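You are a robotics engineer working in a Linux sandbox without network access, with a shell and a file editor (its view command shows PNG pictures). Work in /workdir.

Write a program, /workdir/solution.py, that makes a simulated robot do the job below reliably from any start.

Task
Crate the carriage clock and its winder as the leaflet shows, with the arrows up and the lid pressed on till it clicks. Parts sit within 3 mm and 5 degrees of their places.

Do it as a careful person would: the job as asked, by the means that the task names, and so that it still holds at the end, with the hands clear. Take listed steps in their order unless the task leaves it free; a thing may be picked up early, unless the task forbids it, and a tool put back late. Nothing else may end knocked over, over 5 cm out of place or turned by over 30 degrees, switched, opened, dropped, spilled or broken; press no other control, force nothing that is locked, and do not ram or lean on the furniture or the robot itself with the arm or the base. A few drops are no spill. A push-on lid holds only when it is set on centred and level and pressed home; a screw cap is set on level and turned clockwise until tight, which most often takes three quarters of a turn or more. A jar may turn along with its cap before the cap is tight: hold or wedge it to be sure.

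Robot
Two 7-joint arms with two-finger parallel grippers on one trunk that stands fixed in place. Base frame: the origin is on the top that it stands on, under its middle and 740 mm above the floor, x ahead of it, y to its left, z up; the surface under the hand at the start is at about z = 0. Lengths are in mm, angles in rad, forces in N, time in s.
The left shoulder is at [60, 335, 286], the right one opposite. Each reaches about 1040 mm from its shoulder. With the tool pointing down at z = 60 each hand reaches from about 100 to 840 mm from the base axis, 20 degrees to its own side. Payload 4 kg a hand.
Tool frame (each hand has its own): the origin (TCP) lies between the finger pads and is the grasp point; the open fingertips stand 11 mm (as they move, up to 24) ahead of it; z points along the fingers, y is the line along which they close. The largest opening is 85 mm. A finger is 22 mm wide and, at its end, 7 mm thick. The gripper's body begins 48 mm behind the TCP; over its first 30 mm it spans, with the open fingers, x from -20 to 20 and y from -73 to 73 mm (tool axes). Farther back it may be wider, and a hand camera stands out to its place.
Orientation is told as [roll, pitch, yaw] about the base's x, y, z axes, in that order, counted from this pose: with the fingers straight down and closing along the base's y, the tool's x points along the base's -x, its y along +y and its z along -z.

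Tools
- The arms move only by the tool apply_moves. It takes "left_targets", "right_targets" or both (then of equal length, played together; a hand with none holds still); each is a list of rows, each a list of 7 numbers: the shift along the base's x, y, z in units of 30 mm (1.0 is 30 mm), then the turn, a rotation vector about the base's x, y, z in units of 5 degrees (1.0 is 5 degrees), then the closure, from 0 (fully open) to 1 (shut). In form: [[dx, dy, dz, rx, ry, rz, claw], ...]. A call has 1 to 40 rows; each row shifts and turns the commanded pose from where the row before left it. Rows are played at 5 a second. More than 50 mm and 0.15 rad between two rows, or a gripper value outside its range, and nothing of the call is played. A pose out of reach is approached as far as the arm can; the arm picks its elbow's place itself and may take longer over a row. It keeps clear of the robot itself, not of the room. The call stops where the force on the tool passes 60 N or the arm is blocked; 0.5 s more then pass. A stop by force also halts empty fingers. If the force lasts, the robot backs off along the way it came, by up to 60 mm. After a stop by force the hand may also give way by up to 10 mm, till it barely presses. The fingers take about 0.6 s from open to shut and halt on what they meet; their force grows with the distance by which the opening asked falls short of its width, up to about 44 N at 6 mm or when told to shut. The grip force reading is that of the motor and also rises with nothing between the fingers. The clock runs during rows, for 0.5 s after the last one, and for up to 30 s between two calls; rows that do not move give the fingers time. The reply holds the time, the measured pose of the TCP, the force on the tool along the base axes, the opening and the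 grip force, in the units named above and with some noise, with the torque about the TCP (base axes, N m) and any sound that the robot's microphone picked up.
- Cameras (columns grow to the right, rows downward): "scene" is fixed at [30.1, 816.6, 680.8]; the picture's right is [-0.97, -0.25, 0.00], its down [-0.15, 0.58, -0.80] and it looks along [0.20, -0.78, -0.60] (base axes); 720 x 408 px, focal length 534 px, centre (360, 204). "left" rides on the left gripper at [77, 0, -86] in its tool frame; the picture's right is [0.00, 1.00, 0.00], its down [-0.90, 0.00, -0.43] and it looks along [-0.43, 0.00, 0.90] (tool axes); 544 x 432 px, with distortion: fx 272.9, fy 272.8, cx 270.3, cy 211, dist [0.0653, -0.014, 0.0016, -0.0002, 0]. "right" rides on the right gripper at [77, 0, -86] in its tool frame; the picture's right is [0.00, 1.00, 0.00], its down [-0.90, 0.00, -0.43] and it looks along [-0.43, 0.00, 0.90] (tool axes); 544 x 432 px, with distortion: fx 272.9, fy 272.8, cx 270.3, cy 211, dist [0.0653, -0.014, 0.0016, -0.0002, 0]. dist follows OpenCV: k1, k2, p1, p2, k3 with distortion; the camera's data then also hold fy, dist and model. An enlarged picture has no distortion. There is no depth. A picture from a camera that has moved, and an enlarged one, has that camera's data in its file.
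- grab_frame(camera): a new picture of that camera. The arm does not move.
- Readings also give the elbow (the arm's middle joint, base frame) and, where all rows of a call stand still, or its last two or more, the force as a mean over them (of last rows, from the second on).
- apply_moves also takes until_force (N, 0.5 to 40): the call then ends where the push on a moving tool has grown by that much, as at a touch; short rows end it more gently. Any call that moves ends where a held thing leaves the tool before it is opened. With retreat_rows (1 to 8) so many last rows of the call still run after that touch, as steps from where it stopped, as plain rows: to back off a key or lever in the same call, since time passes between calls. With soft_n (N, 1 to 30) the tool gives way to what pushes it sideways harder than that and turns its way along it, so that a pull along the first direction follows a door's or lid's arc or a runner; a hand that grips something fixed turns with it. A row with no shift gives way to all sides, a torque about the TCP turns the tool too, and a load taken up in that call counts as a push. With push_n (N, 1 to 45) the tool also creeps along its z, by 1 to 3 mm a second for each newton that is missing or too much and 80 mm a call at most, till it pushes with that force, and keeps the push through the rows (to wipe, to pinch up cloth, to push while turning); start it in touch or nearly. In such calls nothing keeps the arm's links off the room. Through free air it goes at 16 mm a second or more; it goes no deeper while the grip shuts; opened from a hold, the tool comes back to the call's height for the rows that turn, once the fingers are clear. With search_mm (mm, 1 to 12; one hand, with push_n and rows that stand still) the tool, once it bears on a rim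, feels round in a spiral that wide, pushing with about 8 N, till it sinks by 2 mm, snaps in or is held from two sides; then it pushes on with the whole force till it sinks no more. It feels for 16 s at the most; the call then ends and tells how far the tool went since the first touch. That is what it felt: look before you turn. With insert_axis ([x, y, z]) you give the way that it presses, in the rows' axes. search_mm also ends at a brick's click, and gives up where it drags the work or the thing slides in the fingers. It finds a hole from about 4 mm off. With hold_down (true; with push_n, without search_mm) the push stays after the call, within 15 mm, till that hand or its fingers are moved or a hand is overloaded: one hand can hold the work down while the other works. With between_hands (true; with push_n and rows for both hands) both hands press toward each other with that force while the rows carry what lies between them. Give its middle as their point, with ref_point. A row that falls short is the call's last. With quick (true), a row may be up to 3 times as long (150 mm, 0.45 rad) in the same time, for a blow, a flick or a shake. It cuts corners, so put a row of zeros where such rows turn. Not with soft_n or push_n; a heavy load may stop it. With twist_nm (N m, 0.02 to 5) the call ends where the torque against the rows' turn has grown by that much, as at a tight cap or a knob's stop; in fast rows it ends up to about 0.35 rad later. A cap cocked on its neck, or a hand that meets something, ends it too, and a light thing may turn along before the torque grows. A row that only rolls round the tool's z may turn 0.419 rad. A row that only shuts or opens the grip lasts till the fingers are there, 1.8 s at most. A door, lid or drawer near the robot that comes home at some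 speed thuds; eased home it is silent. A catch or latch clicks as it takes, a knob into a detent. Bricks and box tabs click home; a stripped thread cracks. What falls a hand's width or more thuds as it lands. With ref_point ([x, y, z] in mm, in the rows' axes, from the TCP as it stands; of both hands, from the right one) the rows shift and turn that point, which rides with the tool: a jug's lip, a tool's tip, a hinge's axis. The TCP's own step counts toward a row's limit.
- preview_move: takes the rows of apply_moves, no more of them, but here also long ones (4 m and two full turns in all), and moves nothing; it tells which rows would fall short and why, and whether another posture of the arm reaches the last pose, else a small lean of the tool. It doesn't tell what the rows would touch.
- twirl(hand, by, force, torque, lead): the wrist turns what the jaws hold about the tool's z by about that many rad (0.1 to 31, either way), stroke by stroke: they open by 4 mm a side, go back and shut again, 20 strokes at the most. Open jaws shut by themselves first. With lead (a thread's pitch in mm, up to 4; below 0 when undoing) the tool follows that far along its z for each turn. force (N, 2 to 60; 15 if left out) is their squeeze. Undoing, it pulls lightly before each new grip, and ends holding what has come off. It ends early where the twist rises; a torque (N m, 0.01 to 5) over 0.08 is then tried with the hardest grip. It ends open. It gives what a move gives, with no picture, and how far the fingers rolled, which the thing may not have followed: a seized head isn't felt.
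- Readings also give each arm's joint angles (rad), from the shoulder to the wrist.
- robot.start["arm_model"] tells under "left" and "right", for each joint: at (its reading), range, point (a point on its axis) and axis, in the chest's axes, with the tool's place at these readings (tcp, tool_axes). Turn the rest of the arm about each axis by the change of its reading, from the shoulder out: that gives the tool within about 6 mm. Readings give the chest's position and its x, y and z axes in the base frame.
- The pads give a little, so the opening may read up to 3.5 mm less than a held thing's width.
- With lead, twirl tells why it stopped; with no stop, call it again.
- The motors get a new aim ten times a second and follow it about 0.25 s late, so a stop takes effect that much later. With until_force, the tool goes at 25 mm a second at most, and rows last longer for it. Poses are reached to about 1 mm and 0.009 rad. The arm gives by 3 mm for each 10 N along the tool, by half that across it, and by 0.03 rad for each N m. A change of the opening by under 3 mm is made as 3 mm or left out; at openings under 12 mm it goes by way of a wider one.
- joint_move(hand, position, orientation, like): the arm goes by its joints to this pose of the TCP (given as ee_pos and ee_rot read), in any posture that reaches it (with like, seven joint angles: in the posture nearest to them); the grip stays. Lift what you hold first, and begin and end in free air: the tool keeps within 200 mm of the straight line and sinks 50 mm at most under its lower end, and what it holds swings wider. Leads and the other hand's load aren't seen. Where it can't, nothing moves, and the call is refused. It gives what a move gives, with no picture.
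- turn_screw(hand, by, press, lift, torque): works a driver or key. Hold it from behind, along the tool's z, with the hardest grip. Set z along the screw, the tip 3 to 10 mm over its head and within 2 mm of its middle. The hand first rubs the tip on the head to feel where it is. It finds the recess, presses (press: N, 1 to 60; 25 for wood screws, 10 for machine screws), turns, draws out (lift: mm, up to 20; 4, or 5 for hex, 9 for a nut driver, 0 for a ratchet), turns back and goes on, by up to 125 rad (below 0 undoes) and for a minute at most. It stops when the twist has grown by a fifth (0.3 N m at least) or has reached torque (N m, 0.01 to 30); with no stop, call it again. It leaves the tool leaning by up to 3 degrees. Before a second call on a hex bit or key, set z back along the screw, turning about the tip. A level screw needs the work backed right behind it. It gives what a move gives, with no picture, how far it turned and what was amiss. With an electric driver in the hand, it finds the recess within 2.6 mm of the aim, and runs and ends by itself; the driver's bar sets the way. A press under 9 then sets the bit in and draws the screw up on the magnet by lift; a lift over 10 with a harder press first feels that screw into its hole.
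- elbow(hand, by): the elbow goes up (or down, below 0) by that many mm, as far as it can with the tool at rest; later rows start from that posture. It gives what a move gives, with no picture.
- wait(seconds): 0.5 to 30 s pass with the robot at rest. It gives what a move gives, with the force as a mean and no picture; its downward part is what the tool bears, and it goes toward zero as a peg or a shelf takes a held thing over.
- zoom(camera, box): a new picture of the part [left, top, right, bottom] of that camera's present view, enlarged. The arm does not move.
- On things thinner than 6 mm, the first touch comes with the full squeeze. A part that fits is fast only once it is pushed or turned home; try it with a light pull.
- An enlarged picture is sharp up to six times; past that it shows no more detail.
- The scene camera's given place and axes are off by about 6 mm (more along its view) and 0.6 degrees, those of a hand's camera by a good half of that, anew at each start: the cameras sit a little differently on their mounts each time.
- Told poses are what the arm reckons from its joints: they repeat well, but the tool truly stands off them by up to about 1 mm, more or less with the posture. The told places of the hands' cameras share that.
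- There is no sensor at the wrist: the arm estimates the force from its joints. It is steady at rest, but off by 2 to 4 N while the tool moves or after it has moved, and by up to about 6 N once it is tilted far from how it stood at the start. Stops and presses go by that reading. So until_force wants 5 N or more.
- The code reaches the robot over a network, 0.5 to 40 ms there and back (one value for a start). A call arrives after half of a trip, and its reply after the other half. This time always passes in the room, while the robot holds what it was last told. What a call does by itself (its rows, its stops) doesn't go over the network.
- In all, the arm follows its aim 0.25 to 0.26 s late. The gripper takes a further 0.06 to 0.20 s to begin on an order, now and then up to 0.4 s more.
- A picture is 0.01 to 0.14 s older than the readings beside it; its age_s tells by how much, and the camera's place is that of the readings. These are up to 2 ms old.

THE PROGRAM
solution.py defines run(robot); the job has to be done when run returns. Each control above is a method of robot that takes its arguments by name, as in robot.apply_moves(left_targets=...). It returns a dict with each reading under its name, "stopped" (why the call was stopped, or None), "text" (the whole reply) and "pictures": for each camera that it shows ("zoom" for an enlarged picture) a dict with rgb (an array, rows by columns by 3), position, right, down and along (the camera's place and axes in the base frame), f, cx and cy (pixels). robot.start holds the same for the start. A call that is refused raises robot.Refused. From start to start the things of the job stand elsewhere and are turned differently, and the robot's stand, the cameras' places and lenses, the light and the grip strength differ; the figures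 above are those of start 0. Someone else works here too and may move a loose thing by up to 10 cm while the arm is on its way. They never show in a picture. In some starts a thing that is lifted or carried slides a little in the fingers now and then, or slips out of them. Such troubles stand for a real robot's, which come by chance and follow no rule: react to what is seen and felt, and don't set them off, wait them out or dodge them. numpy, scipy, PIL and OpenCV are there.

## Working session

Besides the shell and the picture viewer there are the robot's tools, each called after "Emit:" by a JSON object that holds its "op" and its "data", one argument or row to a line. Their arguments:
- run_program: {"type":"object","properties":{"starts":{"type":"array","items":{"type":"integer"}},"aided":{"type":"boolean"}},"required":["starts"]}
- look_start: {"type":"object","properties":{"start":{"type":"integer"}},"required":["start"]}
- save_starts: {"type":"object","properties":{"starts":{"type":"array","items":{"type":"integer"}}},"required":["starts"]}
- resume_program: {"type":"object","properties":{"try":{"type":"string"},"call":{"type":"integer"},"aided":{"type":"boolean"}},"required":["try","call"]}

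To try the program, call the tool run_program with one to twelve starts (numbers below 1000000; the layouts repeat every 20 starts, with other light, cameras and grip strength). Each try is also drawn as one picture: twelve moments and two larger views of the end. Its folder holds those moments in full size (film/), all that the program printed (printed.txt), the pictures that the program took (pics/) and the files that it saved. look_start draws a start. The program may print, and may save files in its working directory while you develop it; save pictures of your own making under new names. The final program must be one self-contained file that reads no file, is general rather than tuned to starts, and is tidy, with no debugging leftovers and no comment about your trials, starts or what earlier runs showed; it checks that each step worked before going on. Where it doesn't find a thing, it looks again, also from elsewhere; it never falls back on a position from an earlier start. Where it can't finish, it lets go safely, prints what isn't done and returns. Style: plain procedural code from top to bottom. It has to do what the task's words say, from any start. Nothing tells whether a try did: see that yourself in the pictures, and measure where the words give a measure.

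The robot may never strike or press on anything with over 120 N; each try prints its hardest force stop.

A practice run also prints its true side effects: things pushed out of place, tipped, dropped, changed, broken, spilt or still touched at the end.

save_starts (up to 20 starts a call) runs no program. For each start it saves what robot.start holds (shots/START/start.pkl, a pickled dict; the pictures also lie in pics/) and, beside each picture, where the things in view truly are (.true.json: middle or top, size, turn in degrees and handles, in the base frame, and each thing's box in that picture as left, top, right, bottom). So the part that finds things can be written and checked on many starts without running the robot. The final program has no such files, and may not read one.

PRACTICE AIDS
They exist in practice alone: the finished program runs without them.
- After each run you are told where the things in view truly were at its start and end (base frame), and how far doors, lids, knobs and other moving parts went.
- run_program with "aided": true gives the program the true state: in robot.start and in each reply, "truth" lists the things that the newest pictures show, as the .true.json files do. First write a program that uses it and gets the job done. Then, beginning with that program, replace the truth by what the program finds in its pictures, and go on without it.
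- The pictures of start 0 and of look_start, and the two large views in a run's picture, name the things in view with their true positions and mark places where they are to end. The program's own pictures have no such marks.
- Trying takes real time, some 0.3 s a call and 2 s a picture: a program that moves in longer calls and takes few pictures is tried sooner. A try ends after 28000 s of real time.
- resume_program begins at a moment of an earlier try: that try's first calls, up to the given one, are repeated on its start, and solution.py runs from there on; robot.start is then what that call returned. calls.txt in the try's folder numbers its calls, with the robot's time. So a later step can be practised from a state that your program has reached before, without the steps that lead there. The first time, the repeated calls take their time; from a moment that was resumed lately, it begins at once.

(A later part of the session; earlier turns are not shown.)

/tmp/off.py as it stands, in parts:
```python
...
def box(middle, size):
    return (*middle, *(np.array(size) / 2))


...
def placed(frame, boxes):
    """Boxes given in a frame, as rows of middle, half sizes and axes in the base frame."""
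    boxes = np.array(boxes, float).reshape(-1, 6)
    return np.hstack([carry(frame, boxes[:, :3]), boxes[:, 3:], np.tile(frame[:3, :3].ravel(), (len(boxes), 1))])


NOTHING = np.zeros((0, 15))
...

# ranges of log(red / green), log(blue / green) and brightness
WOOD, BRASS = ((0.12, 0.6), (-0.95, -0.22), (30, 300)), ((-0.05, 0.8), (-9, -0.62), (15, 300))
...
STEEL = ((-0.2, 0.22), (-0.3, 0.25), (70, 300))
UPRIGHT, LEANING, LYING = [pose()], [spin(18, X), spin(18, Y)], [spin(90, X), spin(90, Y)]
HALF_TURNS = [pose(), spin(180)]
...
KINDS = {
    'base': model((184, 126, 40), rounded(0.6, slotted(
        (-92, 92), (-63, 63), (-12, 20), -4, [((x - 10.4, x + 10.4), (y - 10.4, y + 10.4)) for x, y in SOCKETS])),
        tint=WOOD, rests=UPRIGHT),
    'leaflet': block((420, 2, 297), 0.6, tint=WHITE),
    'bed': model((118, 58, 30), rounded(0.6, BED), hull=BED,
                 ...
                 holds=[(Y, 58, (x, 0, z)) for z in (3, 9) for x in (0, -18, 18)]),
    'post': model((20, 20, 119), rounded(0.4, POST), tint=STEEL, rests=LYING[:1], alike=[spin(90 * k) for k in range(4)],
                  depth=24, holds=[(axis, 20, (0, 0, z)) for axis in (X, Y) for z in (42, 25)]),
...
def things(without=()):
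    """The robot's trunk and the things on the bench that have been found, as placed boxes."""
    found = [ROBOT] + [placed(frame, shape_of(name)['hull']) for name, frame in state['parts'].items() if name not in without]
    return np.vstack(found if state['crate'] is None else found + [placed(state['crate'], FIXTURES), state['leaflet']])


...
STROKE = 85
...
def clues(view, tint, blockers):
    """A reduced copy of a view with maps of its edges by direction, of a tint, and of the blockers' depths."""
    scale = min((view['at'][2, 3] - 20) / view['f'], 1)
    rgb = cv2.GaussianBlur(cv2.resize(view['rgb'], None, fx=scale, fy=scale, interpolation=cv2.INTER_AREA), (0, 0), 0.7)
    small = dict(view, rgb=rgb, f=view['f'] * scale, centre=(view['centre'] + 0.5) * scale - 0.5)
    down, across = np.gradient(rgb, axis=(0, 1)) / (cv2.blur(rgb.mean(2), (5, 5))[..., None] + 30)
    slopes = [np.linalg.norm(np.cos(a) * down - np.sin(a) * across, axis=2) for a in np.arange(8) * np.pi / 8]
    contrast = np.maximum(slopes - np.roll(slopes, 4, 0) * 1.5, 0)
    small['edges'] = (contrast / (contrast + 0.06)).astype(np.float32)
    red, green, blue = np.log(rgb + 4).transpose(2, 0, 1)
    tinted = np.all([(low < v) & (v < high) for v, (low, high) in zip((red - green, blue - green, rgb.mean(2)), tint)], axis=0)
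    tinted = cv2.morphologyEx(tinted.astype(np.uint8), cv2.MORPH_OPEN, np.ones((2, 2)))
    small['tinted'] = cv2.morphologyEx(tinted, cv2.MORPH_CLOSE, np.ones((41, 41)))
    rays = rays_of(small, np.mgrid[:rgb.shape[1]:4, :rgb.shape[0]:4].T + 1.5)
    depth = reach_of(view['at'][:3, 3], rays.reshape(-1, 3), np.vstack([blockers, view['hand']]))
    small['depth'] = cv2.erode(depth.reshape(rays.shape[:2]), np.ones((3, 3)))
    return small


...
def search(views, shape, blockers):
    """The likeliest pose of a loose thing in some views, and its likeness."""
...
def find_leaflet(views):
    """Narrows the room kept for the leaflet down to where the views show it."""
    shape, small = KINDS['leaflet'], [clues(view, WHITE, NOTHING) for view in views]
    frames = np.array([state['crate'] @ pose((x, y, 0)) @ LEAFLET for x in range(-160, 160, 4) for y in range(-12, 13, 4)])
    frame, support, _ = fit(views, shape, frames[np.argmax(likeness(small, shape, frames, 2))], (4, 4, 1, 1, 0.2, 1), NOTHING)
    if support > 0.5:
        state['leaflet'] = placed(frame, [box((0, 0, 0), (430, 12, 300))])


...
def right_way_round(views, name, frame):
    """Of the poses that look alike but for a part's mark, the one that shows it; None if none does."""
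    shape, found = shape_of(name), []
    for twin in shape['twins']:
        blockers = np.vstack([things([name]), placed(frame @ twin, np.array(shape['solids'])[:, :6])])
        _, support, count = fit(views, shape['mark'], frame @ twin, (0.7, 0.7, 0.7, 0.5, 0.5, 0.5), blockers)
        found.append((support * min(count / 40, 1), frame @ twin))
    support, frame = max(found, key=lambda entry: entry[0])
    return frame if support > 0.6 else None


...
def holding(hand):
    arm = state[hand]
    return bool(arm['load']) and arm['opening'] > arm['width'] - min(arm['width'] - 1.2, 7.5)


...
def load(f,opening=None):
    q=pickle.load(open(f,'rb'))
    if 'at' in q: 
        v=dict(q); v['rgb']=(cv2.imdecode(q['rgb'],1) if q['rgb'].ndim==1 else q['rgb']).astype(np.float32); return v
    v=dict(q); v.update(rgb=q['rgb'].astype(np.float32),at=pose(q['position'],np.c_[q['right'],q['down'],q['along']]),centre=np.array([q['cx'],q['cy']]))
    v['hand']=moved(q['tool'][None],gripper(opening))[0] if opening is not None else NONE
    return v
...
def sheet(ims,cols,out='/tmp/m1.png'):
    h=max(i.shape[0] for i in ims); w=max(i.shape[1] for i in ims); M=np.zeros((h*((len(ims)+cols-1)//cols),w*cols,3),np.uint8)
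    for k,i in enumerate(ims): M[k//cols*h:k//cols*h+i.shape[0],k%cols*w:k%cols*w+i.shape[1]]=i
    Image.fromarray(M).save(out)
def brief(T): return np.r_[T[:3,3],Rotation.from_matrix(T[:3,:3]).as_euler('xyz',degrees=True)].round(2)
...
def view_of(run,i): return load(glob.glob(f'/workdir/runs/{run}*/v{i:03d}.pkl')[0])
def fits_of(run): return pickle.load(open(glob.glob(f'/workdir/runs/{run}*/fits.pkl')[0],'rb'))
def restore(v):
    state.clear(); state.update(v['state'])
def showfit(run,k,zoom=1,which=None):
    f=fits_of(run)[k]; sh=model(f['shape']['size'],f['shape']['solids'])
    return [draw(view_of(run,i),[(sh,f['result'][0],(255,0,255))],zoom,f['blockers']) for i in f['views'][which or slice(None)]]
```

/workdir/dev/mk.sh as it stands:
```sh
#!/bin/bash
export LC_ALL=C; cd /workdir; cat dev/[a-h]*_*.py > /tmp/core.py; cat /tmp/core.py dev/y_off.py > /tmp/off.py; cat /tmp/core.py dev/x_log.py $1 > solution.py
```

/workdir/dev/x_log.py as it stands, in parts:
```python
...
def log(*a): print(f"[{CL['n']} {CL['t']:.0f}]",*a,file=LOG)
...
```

View /tmp/m1.png

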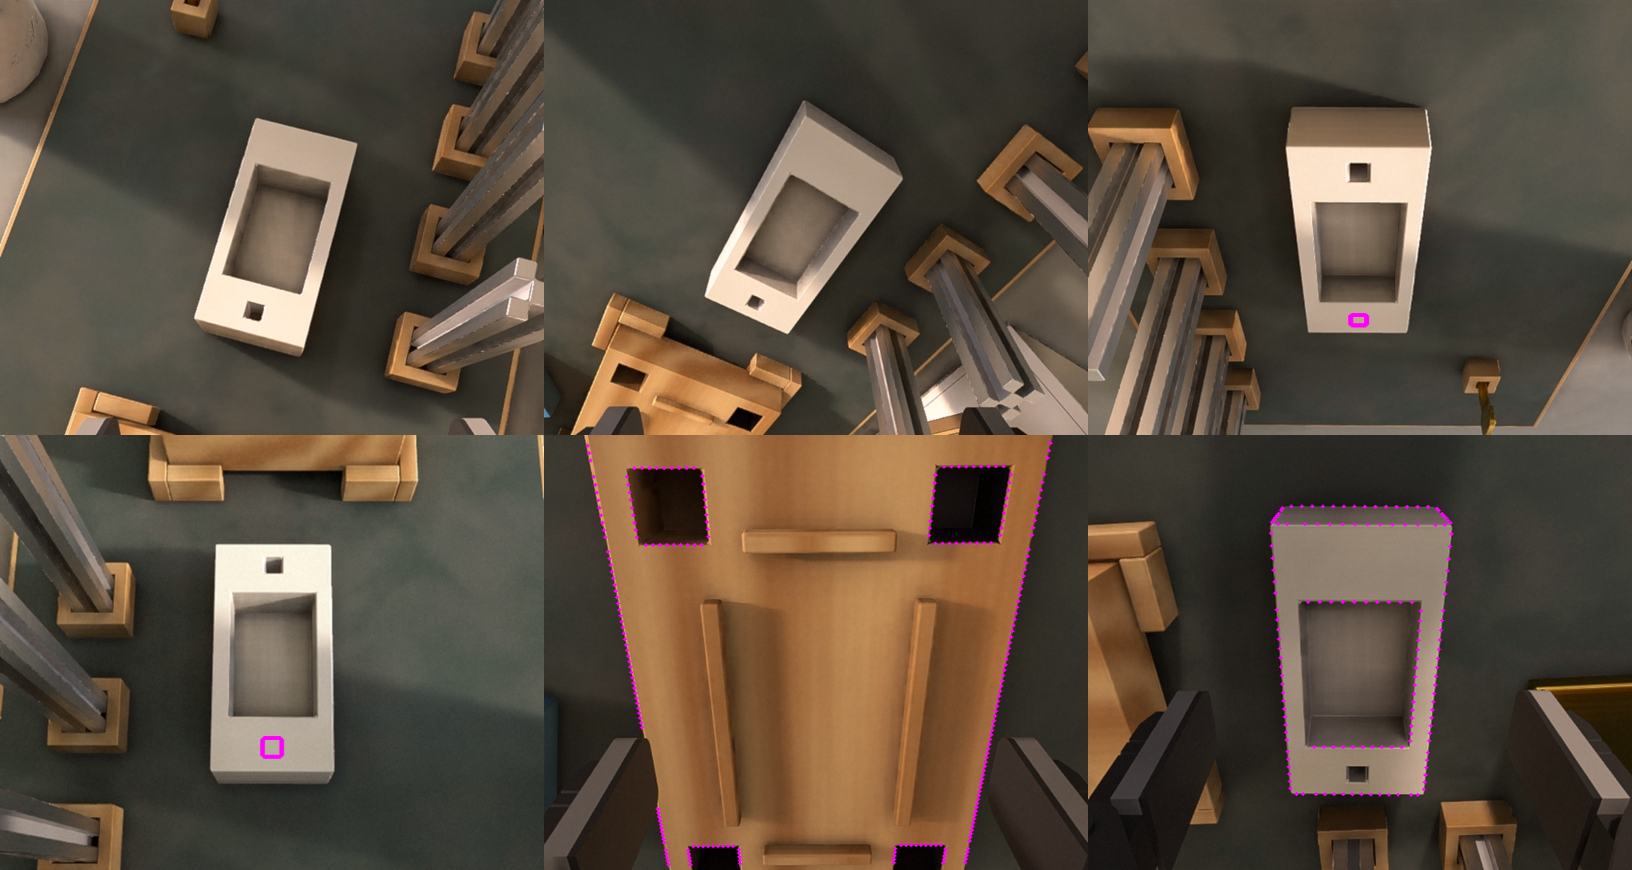

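```bash
cd /workdir; python - <<'E'
p='dev/c_parts.py'; s=open(p).read()
a=s.index("# ranges of log(red"); b=s.index("UPRIGHT, LEANING")
s=s[:a]+'''# ranges of log(red / green), of log(blue / green) and of the brightness over that of the surroundings
WOOD, BRASS = ((0.12, 0.7), (-1.05, -0.22), (0, 99)), ((-0.05, 0.8), (-9, -0.62), (0, 99))
WHITE, BLUE = ((-0.15, 0.27), (-0.38, 0.2), (1.45, 99)), ((-9, -0.18), (0.03, 9), (0, 99))
GREY = ((-0.2, 0.27), (-0.38, 0.25), (0, 99))
'''+s[b:]
s=s.replace("0.6, tint=WHITE),","0.6, tint=GREY),").replace("tint=STEEL","tint=WHITE")
open(p,'w').write(s)
p='dev/ef_find.py'; s=open(p).read()
s=s.replace('''    tinted = np.all([(low < v) & (v < high) for v, (low, high) in zip((red - green, blue - green, rgb.mean(2)), tint)], axis=0)
''','''    lustre = rgb.mean(2) / (cv2.morphologyEx(cv2.medianBlur(rgb.mean(2), 5), cv2.MORPH_OPEN, np.ones((91, 91))) + 10)
    tinted = np.all([(low < v) & (v < high) for v, (low, high) in zip((red - green, blue - green, lustre), tint)], axis=0)
''')
open(p,'w').write(s)
p='dev/f_look.py'; s=open(p).read()
s=s.replace("clues(view, WHITE, NOTHING)","clues(view, GREY, NOTHING)")
s=s.replace("placed(frame @ twin, np.array(shape['solids'])[:, :6])])","placed(frame, [box((0, 0, 0), np.array(shape['size']) - 12)])])")
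open(p,'w').write(s)
p='dev/h_work.py'; s=open(p).read()
s=s.replace("arm['opening'] > arm['width'] - min(arm['width'] - 1.2, 7.5)","arm['opening'] > STROKE * (1 - arm['closure']) + 0.8")
open(p,'w').write(s)
E
bash dev/mk.sh; cat > /tmp/t6.py <<'E'
exec(open('/tmp/off.py').read())
for run in ('014_start40','014_start42','014_start44','014_start49'):
    out=[]
    for f in fits_of(run):
        if f['who']=='right_way_round' and len(f['views'])==2 and f['views'] not in out:
            out.append(f['views']); V=[view_of(run,i) for i in f['views']]; restore(V[0])
            F,s=search(V,KINDS['bed'],things(['foam bed'])); G=right_way_round(V,'foam bed',F)
            print(run,f['views'],round(s,2),G is not None and brief(G))
    o=[]
    for i in range(5,20):
        v=view_of(run,i); restore(v); F,s=search([v],KINDS['bed'],things(['foam bed'])); o.append(f"{s:.2f}:{F[0,3]:.0f},{F[1,3]:.0f}")
    print(' '.join(o))
E
python /tmp/t6.py
```

```text
014_start40 [18, 19] 0.7 [290.02 240.73  28.52  -0.13   0.05 -89.99]
0.72:289,241 0.62:289,241 0.56:289,239 0.00:229,-551 0.70:290,240 0.59:290,240 0.70:289,241 0.73:289,240 0.71:290,240 0.60:290,240 0.70:289,241 0.67:289,240 0.73:289,241 0.68:290,240 0.72:290,241
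0.73:347,306 0.62:346,306 0.66:347,307 0.66:347,307 0.68:347,306 0.00:343,-445 0.52:347,306 0.67:346,306 0.26:328,699 0.64:346,306 0.00:260,-389 0.00:198,-217 0.26:519,109 0.51:347,306 0.42:346,307
0.65:341,293 0.57:341,290 -0.00:-69,409 -0.00:169,57 0.65:340,287 0.67:340,290 0.00:329,695 0.20:351,738 0.00:333,319 0.00:161,-233 0.58:339,288 0.00:481,368 0.00:538,191 0.25:511,165 0.58:339,288
014_start49 [12, 13] 0.68 [268.62 308.24  30.57  -0.07  -0.27  -3.34]
0.71:269,308 0.00:242,-385 0.71:269,308 0.00:-219,-329 0.70:269,309 0.23:282,789 0.71:266,309 0.71:268,308 0.68:270,308 0.00:197,173 0.71:270,308 0.68:270,309 0.73:270,309 0.73:269,311 0.71:269,309
```

Emit:
{"op": "run_program", "data": {
  "starts": [40,42,49],
  "aided": true
}}

```text
start 40: the program ran to its end; ended at 99 s after 73 calls; force stops 0; side effects: crate winder is still touched; picture: runs/015_start40/film.png
truly, at the start (base frame, mm): foam bed middle [290.0, 240.0, 29.0], turned -90.0 degrees; carriage clock middle [430.0, 413.0, 50.0], turned 91.0 degrees; clock winder middle [200.0, 375.0, 43.0], turned -90.0 degrees; foam cap middle [152.0, 8.0, 26.0], turned 36.0 degrees; corner post middle [385.0, 200.0, 78.0], turned -90.0 degrees; corner post middle [385.0, 265.0, 78.0], turned -90.0 degrees; corner post middle [385.0, 330.0, 78.0], turned -90.0 degrees; corner post middle [385.0, 395.0, 78.0], turned -90.0 degrees; long panel middle [400.0, -180.0, 61.0], turned -90.0 degrees; short panel middle [400.0, -325.0, 61.0], turned -90.0 degrees; long panel middle [345.0, -180.0, 61.0], turned -90.0 degrees; short panel middle [345.0, -325.0, 61.0], turned -90.0 degrees; crate lid middle [225.0, -333.0, 31.0], turned -139.0 degrees; crate leaflet middle [561.0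, 32.0, 133.0], turned -92.0 degrees; crate base middle [285.0, 30.0, 37.0], turned -90.0 degrees; crate job board middle [285.0, 30.0, 15.0], turned -90.0 degrees
truly, at the end (base frame, mm): foam bed middle [284.0, 31.0, 69.0], turned -90.0 degrees; carriage clock middle [430.0, 413.0, 50.0], turned 91.0 degrees; clock winder middle [285.0, -21.0, 118.0], turned -90.0 degrees; foam cap middle [152.0, 8.0, 26.0], turned 36.0 degrees; corner post middle [385.0, 200.0, 78.0], turned -90.0 degrees; corner post middle [385.0, 265.0, 78.0], turned -90.0 degrees; corner post middle [385.0, 330.0, 78.0], turned -90.0 degrees; corner post middle [385.0, 395.0, 78.0], turned -90.0 degrees; long panel middle [400.0, -180.0, 61.0], turned -90.0 degrees; short panel middle [400.0, -325.0, 61.0], turned -90.0 degrees; long panel middle [345.0, -180.0, 61.0], turned -90.0 degrees; short panel middle [345.0, -325.0, 61.0], turned -90.0 degrees; crate lid middle [225.0, -333.0, 31.0], turned -139.0 degrees; crate base middle [285.0, 30.0, 37.0], turned -90.0 degrees; crate job board middle [285.0, 30.0, 15.0], turned -90.0 degrees; crate leaflet middle [561.0, 32.0, 133.0], turned -92.0 degrees
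Not done: winder
bed:p winder:s t 99

start 42: the program ran to its end; ended at 93 s after 46 calls; force stops 0; side effects: crate bed is still touched; picture: runs/015_start42/film.png
truly, at the start (base frame, mm): foam bed middle [346.0, 306.0, 29.0], turned 126.0 degrees; carriage clock middle [485.0, 382.0, 50.0], turned -100.0 degrees; clock winder middle [250.0, 425.0, 43.0], turned -90.0 degrees; foam cap middle [197.0, 155.0, 26.0], turned 99.0 degrees; corner post middle [435.0, 250.0, 78.0], turned -90.0 degrees; corner post middle [435.0, 315.0, 78.0], turned -90.0 degrees; corner post middle [435.0, 380.0, 78.0], turned -90.0 degrees; corner post middle [435.0, 445.0, 78.0], turned -90.0 degrees; long panel middle [450.0, -130.0, 61.0], turned -90.0 degrees; short panel middle [450.0, -275.0, 61.0], turned -90.0 degrees; long panel middle [395.0, -130.0, 61.0], turned -90.0 degrees; short panel middle [395.0, -275.0, 61.0], turned -90.0 degrees; crate lid middle [239.0, -223.0, 31.0], turned -136.0 degrees; towel middle [322.0, 736.0, 21.0], its own corners [[286.0, 709.0, 3.0], [372.0, 631.0, 3.0], [351.0, 892.0, 5.0], [188.0, 737.0, 4.0]], 30% lying open; crate leaflet middle [615.0, 80.0, 133.0], turned -90.0 degrees; crate base middle [335.0, 80.0, 37.0], turned -90.0 degrees
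truly, at the end (base frame, mm): foam bed middle [335.0, 80.0, 95.0], turned -90.0 degrees; carriage clock middle [485.0, 382.0, 50.0], turned -100.0 degrees; clock winder middle [250.0, 425.0, 43.0], turned -90.0 degrees; foam cap middle [197.0, 155.0, 26.0], turned 99.0 degrees; corner post middle [435.0, 250.0, 78.0], turned -90.0 degrees; corner post middle [435.0, 315.0, 78.0], turned -90.0 degrees; corner post middle [435.0, 380.0, 78.0], turned -90.0 degrees; corner post middle [435.0, 445.0, 78.0], turned -90.0 degrees; crate lid middle [239.0, -223.0, 31.0], turned -135.0 degrees; crate base middle [335.0, 80.0, 37.0], turned -90.0 degrees; crate job board middle [335.0, 80.0, 15.0], turned -90.0 degrees; crate leaflet middle [615.0, 80.0, 133.0], turned -90.0 degrees; towel middle [322.0, 736.0, 21.0], its own corners [[286.0, 709.0, 3.0], [372.0, 631.0, 3.0], [351.0, 892.0, 5.0], [188.0, 737.0, 4.0]], 30% lying open
Not done: foam bed
bed:s t 92

start 49: the program ran to its end; ended at 267 s after 235 calls; force stops 0; side effects: none; picture: runs/015_start49/film.png
truly, at the start (base frame, mm): foam bed middle [269.0, 308.0, 29.0], turned -4.0 degrees; carriage clock middle [311.0, 415.0, 50.0], turned 90.0 degrees; clock winder middle [200.0, 475.0, 43.0], turned -90.0 degrees; foam cap middle [132.0, 84.0, 26.0], turned -104.0 degrees; corner post middle [385.0, 300.0, 78.0], turned -90.0 degrees; corner post middle [385.0, 365.0, 78.0], turned -90.0 degrees; corner post middle [385.0, 430.0, 78.0], turned -90.0 degrees; corner post middle [385.0, 495.0, 78.0], turned -90.0 degrees; long panel middle [400.0, -80.0, 61.0], turned -90.0 degrees; short panel middle [400.0, -225.0, 61.0], turned -90.0 degrees; long panel middle [345.0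, -80.0, 61.0], turned -90.0 degrees; short panel middle [345.0, -225.0, 61.0], turned -90.0 degrees; crate lid middle [135.0, -178.0, 31.0], turned 20.0 degrees; crate base middle [285.0, 130.0, 37.0], turned -90.0 degrees; crate leaflet middle [562.0, 140.0, 133.0], turned -91.0 degrees; crate job board middle [285.0, 130.0, 15.0], turned -90.0 degrees
truly, at the end (base frame, mm): foam bed middle [285.0, 129.0, 69.0], turned -90.0 degrees; carriage clock middle [311.0, 415.0, 50.0], turned 90.0 degrees; clock winder middle [284.0, 83.0, 89.0], turned 90.0 degrees; foam cap middle [132.0, 84.0, 26.0], turned -104.0 degrees; corner post middle [385.0, 300.0, 78.0], turned -90.0 degrees; corner post middle [385.0, 365.0, 78.0], turned -90.0 degrees; corner post middle [385.0, 430.0, 78.0], turned -90.0 degrees; corner post middle [385.0, 495.0, 78.0], turned -90.0 degrees; long panel middle [400.0, -80.0, 61.0], turned -90.0 degrees; short panel middle [400.0, -225.0, 61.0], turned -90.0 degrees; long panel middle [345.0, -80.0, 61.0], turned -90.0 degrees; short panel middle [345.0, -225.0, 61.0], turned -90.0 degrees; crate lid middle [135.0, -178.0, 31.0], turned 20.0 degrees; orange t-shirt middle [271.0, -470.0, 32.0], its own corners (two of the hem, then the upper outer ends) [[186.0, -485.0, 2.0], [263.0, -467.0, 1.0], [319.0, -569.0, 1.0], [214.0, -397.0, 1.0]], the middle of its top edge [361.0, -498.0, 2.0], 20% lying open; crate base middle [285.0, 130.0, 37.0], turned -90.0 degrees; crate job board middle [285.0, 130.0, 15.0], turned -90.0 degrees
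Not done: clock
bed:p winder:a winder:a winder:p clock:s t 267
```

```bash
cd /workdir; cat > dev/lg <<'E'
#!/bin/bash
# lg RUN [from-regex] [lines] [all]
f=$(ls -d /workdir/runs/$1*/log.txt | head -1)
if [ -n "$4" ]; then cat $f; else grep -v "^\[[0-9 ]*\]     \(joint\|apply\).* o [0-9.]* *\({[^}]*}\)\? *$" $f; fi | sed -n "/${2:-.}/,\$p" | sed 's/  */ /g; s/\[ /[/g; s/ \]/]/g; s/\. / /g' | cut -c1-190 | head -${3:-60}
E
chmod +x dev/lg; dev/lg 015_start40 "plan foam bed" 50;  echo; dev/lg 015_start42 "pick" 10 1; echo; dev/lg 015_start49 "plan clock" 10 1
```

```text
[27 51] plan foam bed n 75 final True right w 58 o 80.0 slant 0/0 goal [0 0 69 0 0 0.] 
[30 57] fit #4 see_site v[11] sup 0.95 n 198 d [0.2 0.04] [-0.18 0.09 0.03 0 0 0.03] 
[34 61] fit #5 refit v[12] sup 0.99 n 140 d [0.15 0.12] [-210.18 4.68 28.85 0.31 0 0.03] 
[38 66] apply r [-211.7 5.3 44.7] F [-0.2, -2.1, 0.7] o 49.7 STOP ['stopped in row 1 (right hand): the held thing left the tool; the commanded pose is now the measured one']
[39 68] pick -> True 
[40 68] fit #6 refit v[13] sup 0.71 n 121 d [4.19 0.83] [-210.35 8.92 73.86 0.71 -0.22 -0.44] 
[40 68] see_load grip [-0.93 3.81 16.25 -179.29 0.05 -179.57] 
[43 72] fit #7 refit v[14] sup 0.70 n 120 d [0.36 0.34] [-0.03 -0.12 94.88 -0.16 0.28 0.26] 
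[43 72] see_load grip [-0.85 3.94 16.58 -179.47 -0.17 -179.76] 
[44 72] fit #8 see_site v[15, 14] sup 1.00 n 265 d [0.2 0.05] [-0.33 -0.02 0.12 0.02 -0.04 0.03] 
[48 74] fit #9 refit v[16] sup 0.78 n 120 d [0.11 0.29] [-0.05 0.34 82.78 -0.13 -0.37 0.35] 
[48 74] see_load grip [-0.92 3.95 16.49 -179.62 0.08 -179.79] 
[49 74] fit #10 see_site v[17, 16] sup 0.95 n 269 d [0.27 0.04] [-0.35 0.2 0.27 0.03 -0.05 -0.] 
[53 79] lower left -0.4 part [-0.38 0.1 69.88 0.09 0.21 -0.11] 
[54 81] lower left 0.5 part [-0.81 0.32 66.79 0.15 0.32 -0.11] 
[54 81] insert -> True 
[57 83] fit #11 refit v[18] sup 1.00 n 120 d [2.04 0.39] [-1.14 -0.7 68.53 0.11 -0.04 0.03] 
[57 83] move_part foam bed ==> placed 
[57 83] plan winder n 6 final True right w 4 o 26.0 slant 15/15 goal [47 -0 89 0 0 0.] 
[60 87] fit #12 refit v[19] sup 0.91 n 64 d [0.79 1.] [-344.82 -85.76 42.9 -0.25 0.96 0.05] 
[65 93] pick -> True 
[66 93] fit #13 refit v[20] sup 1.00 n 20 d [0.85 0.8] [-346.04 -85.7 89.03 0.09 1.67 -0.06] 
[66 93] fit #14 refit v[20] sup 0.92 n 25 d [7.37 1.62] [-352.35 -86.63 87.66 -1.32 0.76 -0.87] 
[66 93] see_load grip [1.48 -0.96 36.84 178.79 15.12 -179.2] 
[68 97] fit #15 refit v[21] sup 0.73 n 26 d [1.52 0.55] [48.61 0.31 129.63 0.16 -0.22 0.54] 
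[68 97] see_load grip [0.09 -0.92 36.22 178.91 15.24 -179.7] 
[69 97] fit #16 see_site v[22, 21] sup 1.00 n 137 d [1.84 0.07] [-1.57 -0.89 0.36 -0.01 0.02 -0.07] 
[73 99] fit #17 refit v[23] sup 1.00 n 15 d [4.5 3.39] [50.26 0.12 116.58 1.67 -3.06 -0.19] 
[73 99] fit #18 refit v[23] sup 1.00 n 7 d [5.2 1.56] [50.95 -0.46 117.9 -0.15 -1.38 -0.61] 
[73 99] see_load grip [0.09 -0.92 36.22 178.91 15.24 -179.7] 
[73 99] insert -> False 
[73 99] move_part winder ==> stuck 

[42 81] pick -> True 
[43 81] fit #6 refit v[13] sup 0.62 n 121 d [3.75 1.39] [-222.4 8.63 72.48 0.65 0.63 -142.97] 
[43 81] fit #7 refit v[13] sup 0.65 n 123 d [3.97 1.37] [-222.3 8.47 72.33 0.83 0.55 -143.08] 
[43 81] see_load grip [0 0 14.77 180 0 0.] 
[44 90] joint r [-118.4 -37.2 215.] F [0.4, 0.3, 0.6] o 49.2 
[45 92] joint r [-0.1 -0.1 110.1] F [-0.1, -2.2, 1.0] o 49.2 
[46 92] fit #8 refit v[14] sup 0.61 n 123 d [3.87 1.8] [-1.21 -3.58 93.88 -0.67 1.98 0.27] 
[46 92] fit #9 refit v[14] sup 0.62 n 123 d [4.16 2.] [-1.24 -3.85 93.76 -1.06 1.98 0.47] 
[46 92] see_load grip [0 0 14.77 180 0 0.] 
[46 92] insert -> False 

[235 267] plan clock n 0 final False 1.5s
[235 267] move_part clock ==> stuck 1.5s
```

```bash
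cd /workdir; cat > /tmp/v4.py <<'E'
exec(open('/tmp/off.py').read())
sheet(showfit('015_start40',7)+showfit('015_start42',8)+showfit('015_start40',12)+showfit('015_start40',13)+showfit('015_start40',17)+showfit('015_start40',16,which=slice(0,1)),3)
E
python /tmp/v4.py; dev/lg 015_start49 "plan winder" 200 | grep -v see_load | cut -c1-130 | head -44; dev/lg 015_start49 "winder ==> placed" 20 | cut -c1-130
```

```text
[51 71] plan winder n 10 final True left w 4 o 26.0 slant 15/15 goal [47 0 89 0 0 180.] 
[56 88] fit #12 refit v[17] sup 1.00 n 63 d [1.8 0.73] [-343.26 -85.18 42.57 -0.2 0.24 0.66] 
[61 95] pick -> True 
[62 95] fit #13 refit v[18] sup 1.00 n 48 d [1.49 1.05] [-344.01 -85.03 86.86 0.33 1.27 1.19] 
[65 101] fit #14 refit v[19] sup 1.00 n 48 d [1.85 0.61] [46.49 -0.01 127.1 -0.04 -0.41 179.96] 
[66 101] fit #15 see_site v[20, 19] sup 0.92 n 256 d [2.46 0.3] [-1.71 -1.75 0.29 -0.02 -0.01 0.3] 
[70 104] fit #16 refit v[21] sup 0.95 n 40 d [1.06 0.19] [45.02 -1.52 114.97 0.07 0.17 -179.3] 
[71 104] fit #17 see_site v[22, 21] sup 0.84 n 304 d [0.25 0.06] [-1.81 -1.54 0.36 -0.04 0.05 0.32] 
[75 108] lower left 0.8 part [45.15 -1.18 105.08 0.07 0.05 -179.81] 
[76 109] apply l [51.1 -1.4 136.8] F [0.0, 1.4, 1.6] o 4.0 {'until_force': 12} STOP ["stopped in row 3 (left hand): the force on t
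[76 109] lower left 6.4 part [46.35 -1.25 99.68 0.18 0.05 -179.78] 
[77 112] apply l [51.4 -1.2 133.6] F [0.5, 1.8, 5.4] o 4.0 {'until_force': 10} STOP ["stopped in row 12 (left hand): the force on 
[77 112] lower left 10.1 part [46.76 -0.98 96.47 0.07 0.22 -179.81] 
[79 113] fit #18 refit v[23] sup 0.95 n 40 d [0.86 0.29] [45.07 -1.22 115.2 -0.14 0.33 -179.64] 
[80 113] fit #19 see_site v[24, 23] sup 0.98 n 254 d [0.57 0.04] [-1.79 -1.24 -0.12 -0.04 0.01 0.31] 
[84 117] lower left -0.6 part [45.97 -0.94 103.25 -0.42 -0.12 -179.6] 
[85 118] lower left 3.3 part [47.48 -0.79 96.13 -0.64 0.05 -179.66] 
[86 121] apply l [52.9 -1.1 132.7] F [0.6, 0.3, 5.7] o 4.0 {'until_force': 10} STOP ["stopped in row 10 (left hand): the force on 
[86 121] lower left 9.0 part [47.68 -0.49 94.83 -0.64 0.05 -179.66] 
[88 122] fit #20 refit v[25] sup 0.95 n 41 d [0.3 0.46] [46.29 -1.04 113.97 -0.66 0.05 -179.21] 
[89 122] fit #21 see_site v[26, 25] sup 1.00 n 251 d [0.26 0.06] [-1.81 -1.28 -0.37 -0.04 -0.02 0.37] 
[93 127] lower left 0.2 part [45.84 -0.11 103.87 0.11 -0.02 -179.68] 
[94 128] apply l [51.2 -0.5 137.4] F [0.0, 1.3, 1.6] o 4.0 {'until_force': 12} STOP ["stopped in row 3 (left hand): the force on t
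[94 128] lower left 7.1 part [45.97 -0.51 99.78 0.11 -0.13 -179.68] 
[95 131] apply l [52 0.1 133.3] F [0.9, 0.3, 4.9] o 4.0 {'until_force': 10} STOP ["stopped in row 12 (left hand): the force on the
[95 131] lower left 10.0 part [46.92 0.24 95.66 -0.11 0.1 -179.68] 
[97 132] fit #22 refit v[27] sup 0.99 n 40 d [0.51 0.17] [45.53 0.07 114.61 -0.11 0.32 -179.71] 
[98 132] fit #23 see_site v[28, 27] sup 0.99 n 252 d [0.24 0.03] [-1.97 -1.2 -0.21 -0.04 -0.04 0.38] 
[102 136] lower left 0.2 part [44.87 0.69 104 -0.05 0.38 -179.18] 
[103 138] apply l [50.3 0.4 137.] F [-0.8, -0.9, 2.4] o 4.0 {'until_force': 12} STOP ["stopped in row 3 (left hand): the force on 
[103 138] lower left 6.0 part [45.26 0.56 98.88 -0.16 0.67 -179.21] 
[104 140] apply l [50.5 0.6 134.4] F [-0.6, 1.6, 5.5] o 4.0 {'until_force': 10} STOP ["stopped in row 10 (left hand): the force on
[104 140] lower left 10.5 part [45.38 0.76 96.29 -0.16 0.55 -179.21] 
[106 141] fit #24 refit v[29] sup 0.95 n 41 d [0.42 0.35] [44.86 0.07 115.1 0.1 0.53 -179.02] 
[107 141] fit #25 see_site v[30, 29] sup 0.98 n 245 d [0.24 0.06] [-1.78 -1.06 -0.17 -0.06 -0.07 0.33] 
[111 146] lower left -0.3 part [45.09 -1.07 103.53 0.36 0.12 -179.51] 
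[112 147] apply l [50.7 -0.8 136.8] F [0.8, 0.5, 1.5] o 4.0 {'until_force': 12} STOP ["stopped in row 3 (left hand): the force on 
[112 147] lower left 6.0 part [45.68 -0.93 98.91 0.31 0.41 -179.53] 
[113 149] apply l [50.7 -1.2 133.7] F [0.8, 1.5, 5.0] o 4.0 {'until_force': 10} STOP ["stopped in row 9 (left hand): the force on 
[113 149] lower left 10.0 part [45.5 -1.18 95.83 0.08 0.13 -179.59] 
[115 150] fit #26 refit v[31] sup 1.00 n 24 d [0.19 1.83] [44.14 -0.93 116.08 0.59 -0.09 -177.93] 
[116 150] fit #27 see_site v[32, 31] sup 0.98 n 256 d [0.21 0.06] [-1.9 -1.18 -0.29 -0.06 -0.11 0.35] 
[120 155] lower left -0.6 part [43.6 -0.8 103.19 0.03 -0.17 -179.69] 
[121 156] lower left 2.9 part [45.8 -0.42 95.75 0.05 0.29 -179.69] 
[231 260] move_part winder ==> placed 
[235 267] search (62, 40, 72) v[60, 61] 0.48 [-284.27 25.99 50.83 -1.27 1.49 178.92] 2.4s
[235 267] fit #55 right_way_round v[60, 61] sup 0.90 n 156 d [0.47 0.21] [-284.08 26.19 51.21 -1.17 1.49 179.11] 
[235 267] fit #56 right_way_round v[60, 61] sup 0.33 n 156 d [2.48 0.42] [-284.47 28.02 52.24 0.85 -1.45 -1.09] 
[235 267] fit #57 right_way_round v[60, 61] sup 0.54 n 154 d [1.45 0.65] [-284.73 27.1 49.3 -142.29 87.94 36.02] 
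[235 267] fit #58 right_way_round v[60, 61] sup 0.65 n 159 d [1.84 0.22] [-284.05 25.78 49.99 143.1 -87.87 -144.22] 
[235 267] fit #59 right_way_round v[60, 61] sup 1.00 n 48 d [1.76 0.32] [-284.2 24.53 46.95 -179.05 -1.53 -1.02] 
[235 267] fit #60 right_way_round v[60, 61] sup 0.91 n 32 d [1.25 0.23] [-284.16 27.23 47.42 178.5 1.49 178.94] 
[235 267] fit #61 right_way_round v[60, 61] sup 0.32 n 145 d [0.93 0.4] [-282.69 26.9 49.2 -42.83 -88.13 -137.86] 
[235 267] fit #62 right_way_round v[60, 61] sup 0.41 n 87 d [3.3 1.05] [-285.63 24.42 49.57 69.99 88.69 68.89] 
[235 267] inspect -> True 2.7s
[235 267] plan clock n 0 final False 1.5s
[235 267] move_part clock ==> stuck 1.5s
```

View /tmp/m1.png

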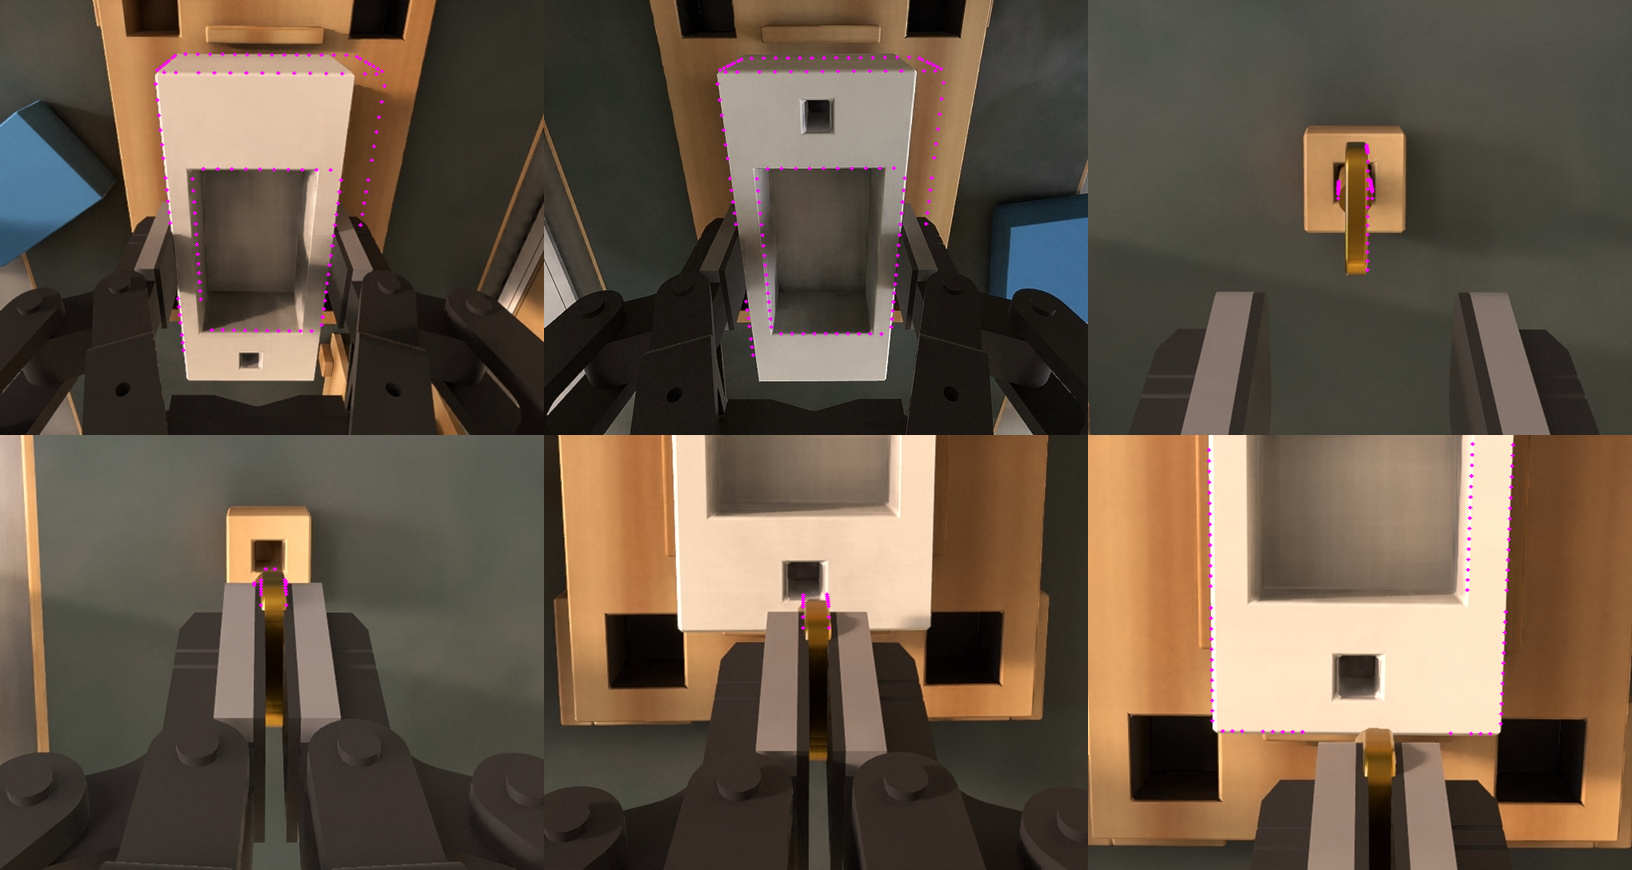

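```bash
cd /workdir; dev/lg 015_start49 "plan winder" 400 1 | grep -B12 -A7 "insert -> True" | grep -v "see_load\|see_site" | cut -c1-150 | tail -52; grep -m1 "STOP.*force" runs/015_start49/log.txt; head -80 runs/015_start49/calls.txt | tail -5 | cut -c1-400
```

```text
[174 211] apply l [46.9 -0.3 140.5] F [0.0, 1.3, 0.3] o 4.0 {'until_force': 8} 
[174 211] lower left -0.0 part [43.52 0.26 103.64 0.06 0.03 -179.3] 
[175 212] apply l [47 -0.2 129.] F [1.4, 0.4, 0.5] o 4.0 {'until_force': 12} 
[175 212] lower left -0.5 part [43.62 0.36 92.14 0.06 0.03 -179.3] 
[176 214] apply l [46.9 -0.4 123.2] F [1.2, 0.1, -0.8] o 4.0 {'until_force': 10} 
[176 214] lower left 0.7 part [43.52 0.16 86.34 0.06 0.03 -179.3] 
[176 214] insert -> True 1.4s
[177 215] apply l [46.9 -0.4 123.2] F [1.2, 0.0, -0.6] o 12.0 
[178 216] apply l [58.5 -2.1 166.9] F [0.2, 0.1, -1.7] o 12.0 
[179 216] fit #40 refit v[45] sup 1.00 n 32 d [0.46 3.27] [43.24 0.44 86.56 -0.41 0.03 177.46] 
[179 216] move_part winder ==> again 1.7s
[179 216] plan winder n 68 final True left w 4 o 26.0 slant 0/0 goal [47 0 89 0 0 180.] 
[180 217] apply l [58.5 -2 166.7] F [0.1, 0.0, -1.6] o 26.0 
[181 219] joint l [42.9 0.1 175.3] F [-0.1, 0.2, -1.2] o 26.0 
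--
[195 228] fit #45 refit v[50] sup 1.00 n 46 d [0.58 0.33] [45.45 -0.92 116 0.31 0.05 -179.71] 
[197 229] apply l [46.4 -0.1 150.6] F [-0.1, 1.0, -0.3] o 4.0 
[198 230] apply l [46.4 -1.7 150.6] F [0.3, 1.0, -0.8] o 4.0 
[199 231] apply l [46.1 -0.4 148.4] F [-1.2, 0.7, -0.7] o 4.0 
[200 233] apply l [45.8 -0.3 140.6] F [-1.2, 1.0, 0.2] o 4.0 {'until_force': 8} 
[200 233] lower left 0.1 part [45.85 0.02 104.3 -0.38 0.05 -179.74] 
[201 234] apply l [45.8 0.2 129.2] F [-0.6, 0.4, -0.6] o 4.0 {'until_force': 12} 
[201 234] lower left -0.3 part [45.84 0.52 92.9 -0.38 0.05 -179.74] 
[202 236] apply l [45.5 0 122.1] F [-0.5, 0.1, 1.4] o 4.0 {'until_force': 10} 
[202 236] lower left -0.4 part [45.55 0.32 85.8 -0.38 0.05 -179.74] 
[202 236] insert -> True 
[203 237] apply l [45.4 -0.1 122.] F [-0.5, -0.2, 1.4] o 12.0 
[204 238] apply l [47.6 -0.6 167.6] F [0.0, 0.1, -1.2] o 12.0 
[205 238] fit #47 refit v[52] sup 0.91 n 32 d [0.35 0.88] [45.3 0.37 86.04 0.14 0.12 179.56] 
[205 238] move_part winder ==> again 
[205 238] plan winder n 68 final True left w 4 o 26.0 slant 0/0 goal [47 0 89 0 0 180.] 
[206 239] apply l [47.7 -0.6 167.6] F [0.0, 0.0, -1.2] o 26.0 
[207 240] joint l [45.5 0.1 174.9] F [0.0, 0.2, -0.7] o 26.0 
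--
[221 249] fit #52 refit v[57] sup 1.00 n 46 d [0.41 0.31] [47.15 0.12 115.79 0.21 0.45 -179.8] 
[223 250] apply l [47.2 -0.7 151.2] F [2.0, 0.1, -0.1] o 4.0 
[224 251] apply l [47.1 -0.4 151.2] F [1.2, 1.0, -1.5] o 4.0 
[225 252] apply l [46.4 -1.2 149.] F [0.7, 1.0, -1.0] o 4.0 
[226 254] apply l [46.8 -1.5 140.5] F [0.6, 0.4, 1.7] o 4.0 {'until_force': 8} 
[226 254] lower left -0.3 part [46.48 -1.51 103.89 0.09 -0.29 -179.8] 
[227 255] apply l [46.5 -1.4 129.2] F [0.1, 1.8, 0.1] o 4.0 {'until_force': 12} 
[227 255] lower left -0.6 part [46.14 -1.41 92.59 0.09 -0.35 -179.8] 
[228 257] apply l [46.2 -1.2 123.6] F [-0.3, 1.1, 0.5] o 4.0 {'until_force': 10} 
[228 257] lower left 0.8 part [45.88 -1.21 86.99 0.09 -0.29 -179.74] 
[228 257] insert -> True 
[229 258] apply l [46.2 -1.2 123.6] F [-0.3, 0.8, 0.6] o 12.0 
[230 260] apply l [48.6 -1 168.6] F [-0.1, 0.1, -1.7] o 12.0 
[231 260] fit #54 refit v[59] sup 0.88 n 32 d [1.02 1.63] [46.84 -1.51 86.83 0.02 -0.49 178.64] 
[231 260] move_part winder ==> placed 
[232 263] joint l [-289.1 25.6 192.7] F [0.2, -0.9, -1.9] o 12.0 
[234 267] joint l [-307.7 -6.9 187.7] F [-0.2, -1.4, 0.6] o 12.0 
[235 267] search (62, 40, 72) v[60, 61] 0.48 [-284.27 25.99 50.83 -1.27 1.49 178.92] 2.4s
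[76 109]     apply l [ 51.1  -1.4 136.8] F [0.0, 1.4, 1.6] o 4.0 {'until_force': 12} STOP ["stopped in row 3 (left hand): the force on the tool changed by as much as was asked; the commanded pose now lies on the row's line, as far along as th"]
76 109.1 s apply_moves
77 112.0 s apply_moves
78 113.1 s apply_moves
79 113.1 s zoom
80 113.1 s zoom
```

```bash
cd /workdir; ls runs/004_start17 runs/009_start2 | grep pkl | tr '\n' ' '; cat > /tmp/v4.py <<'E'
exec(open('/tmp/off.py').read())
ims=[]
for f in sorted(glob.glob('/workdir/runs/00[49]*/*wind*.pkl'))[:4]: ims.append(load(f)['rgb'])
ims=ims[:3]
sheet(ims+showfit('015_start49',45)+showfit('015_start49',47)+showfit('015_start49',52),3)
E
python /tmp/v4.py
```

```text
L0.pkl S0.pkl S1.pkl base0.pkl base0_0.pkl base0_1.pkl base0_2.pkl base0_3.pkl base1.pkl bed0.pkl bed1.pkl cap0.pkl clk0.pkl clk1.pkl clk2.pkl lid0.pkl lid1.pkl post0.pkl post0b.pkl post1.pkl post1b.pkl post1c.pkl win0.pkl win1.pkl clock_done.pkl clock_hov.pkl clock_o1.pkl clock_o2.pkl clock_o3.pkl clock_pre.pkl foam_bed_done.pkl foam_bed_hov.pkl foam_bed_pre.pkl foam_cap_done.pkl foam_cap_hov.pkl foam_cap_o1.pkl foam_cap_o2.pkl foam_cap_o3.pkl foam_cap_o4.pkl foam_cap_o5.pkl foam_cap_pre.pkl post_1_done.pkl post_1_hov.pkl post_1_o1.pkl post_1_o2.pkl post_1_o3.pkl post_1_pre.pkl post_2_done.pkl post_2_hov.pkl post_2_pre.pkl post_3_done.pkl post_3_hov.pkl post_3_pre.pkl post_4_done.pkl post_4_hov.pkl post_4_pre.pkl winder_done.pkl winder_hov.pkl winder_o1.pkl winder_o2.pkl winder_o3.pkl winder_pre.pkl 
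```

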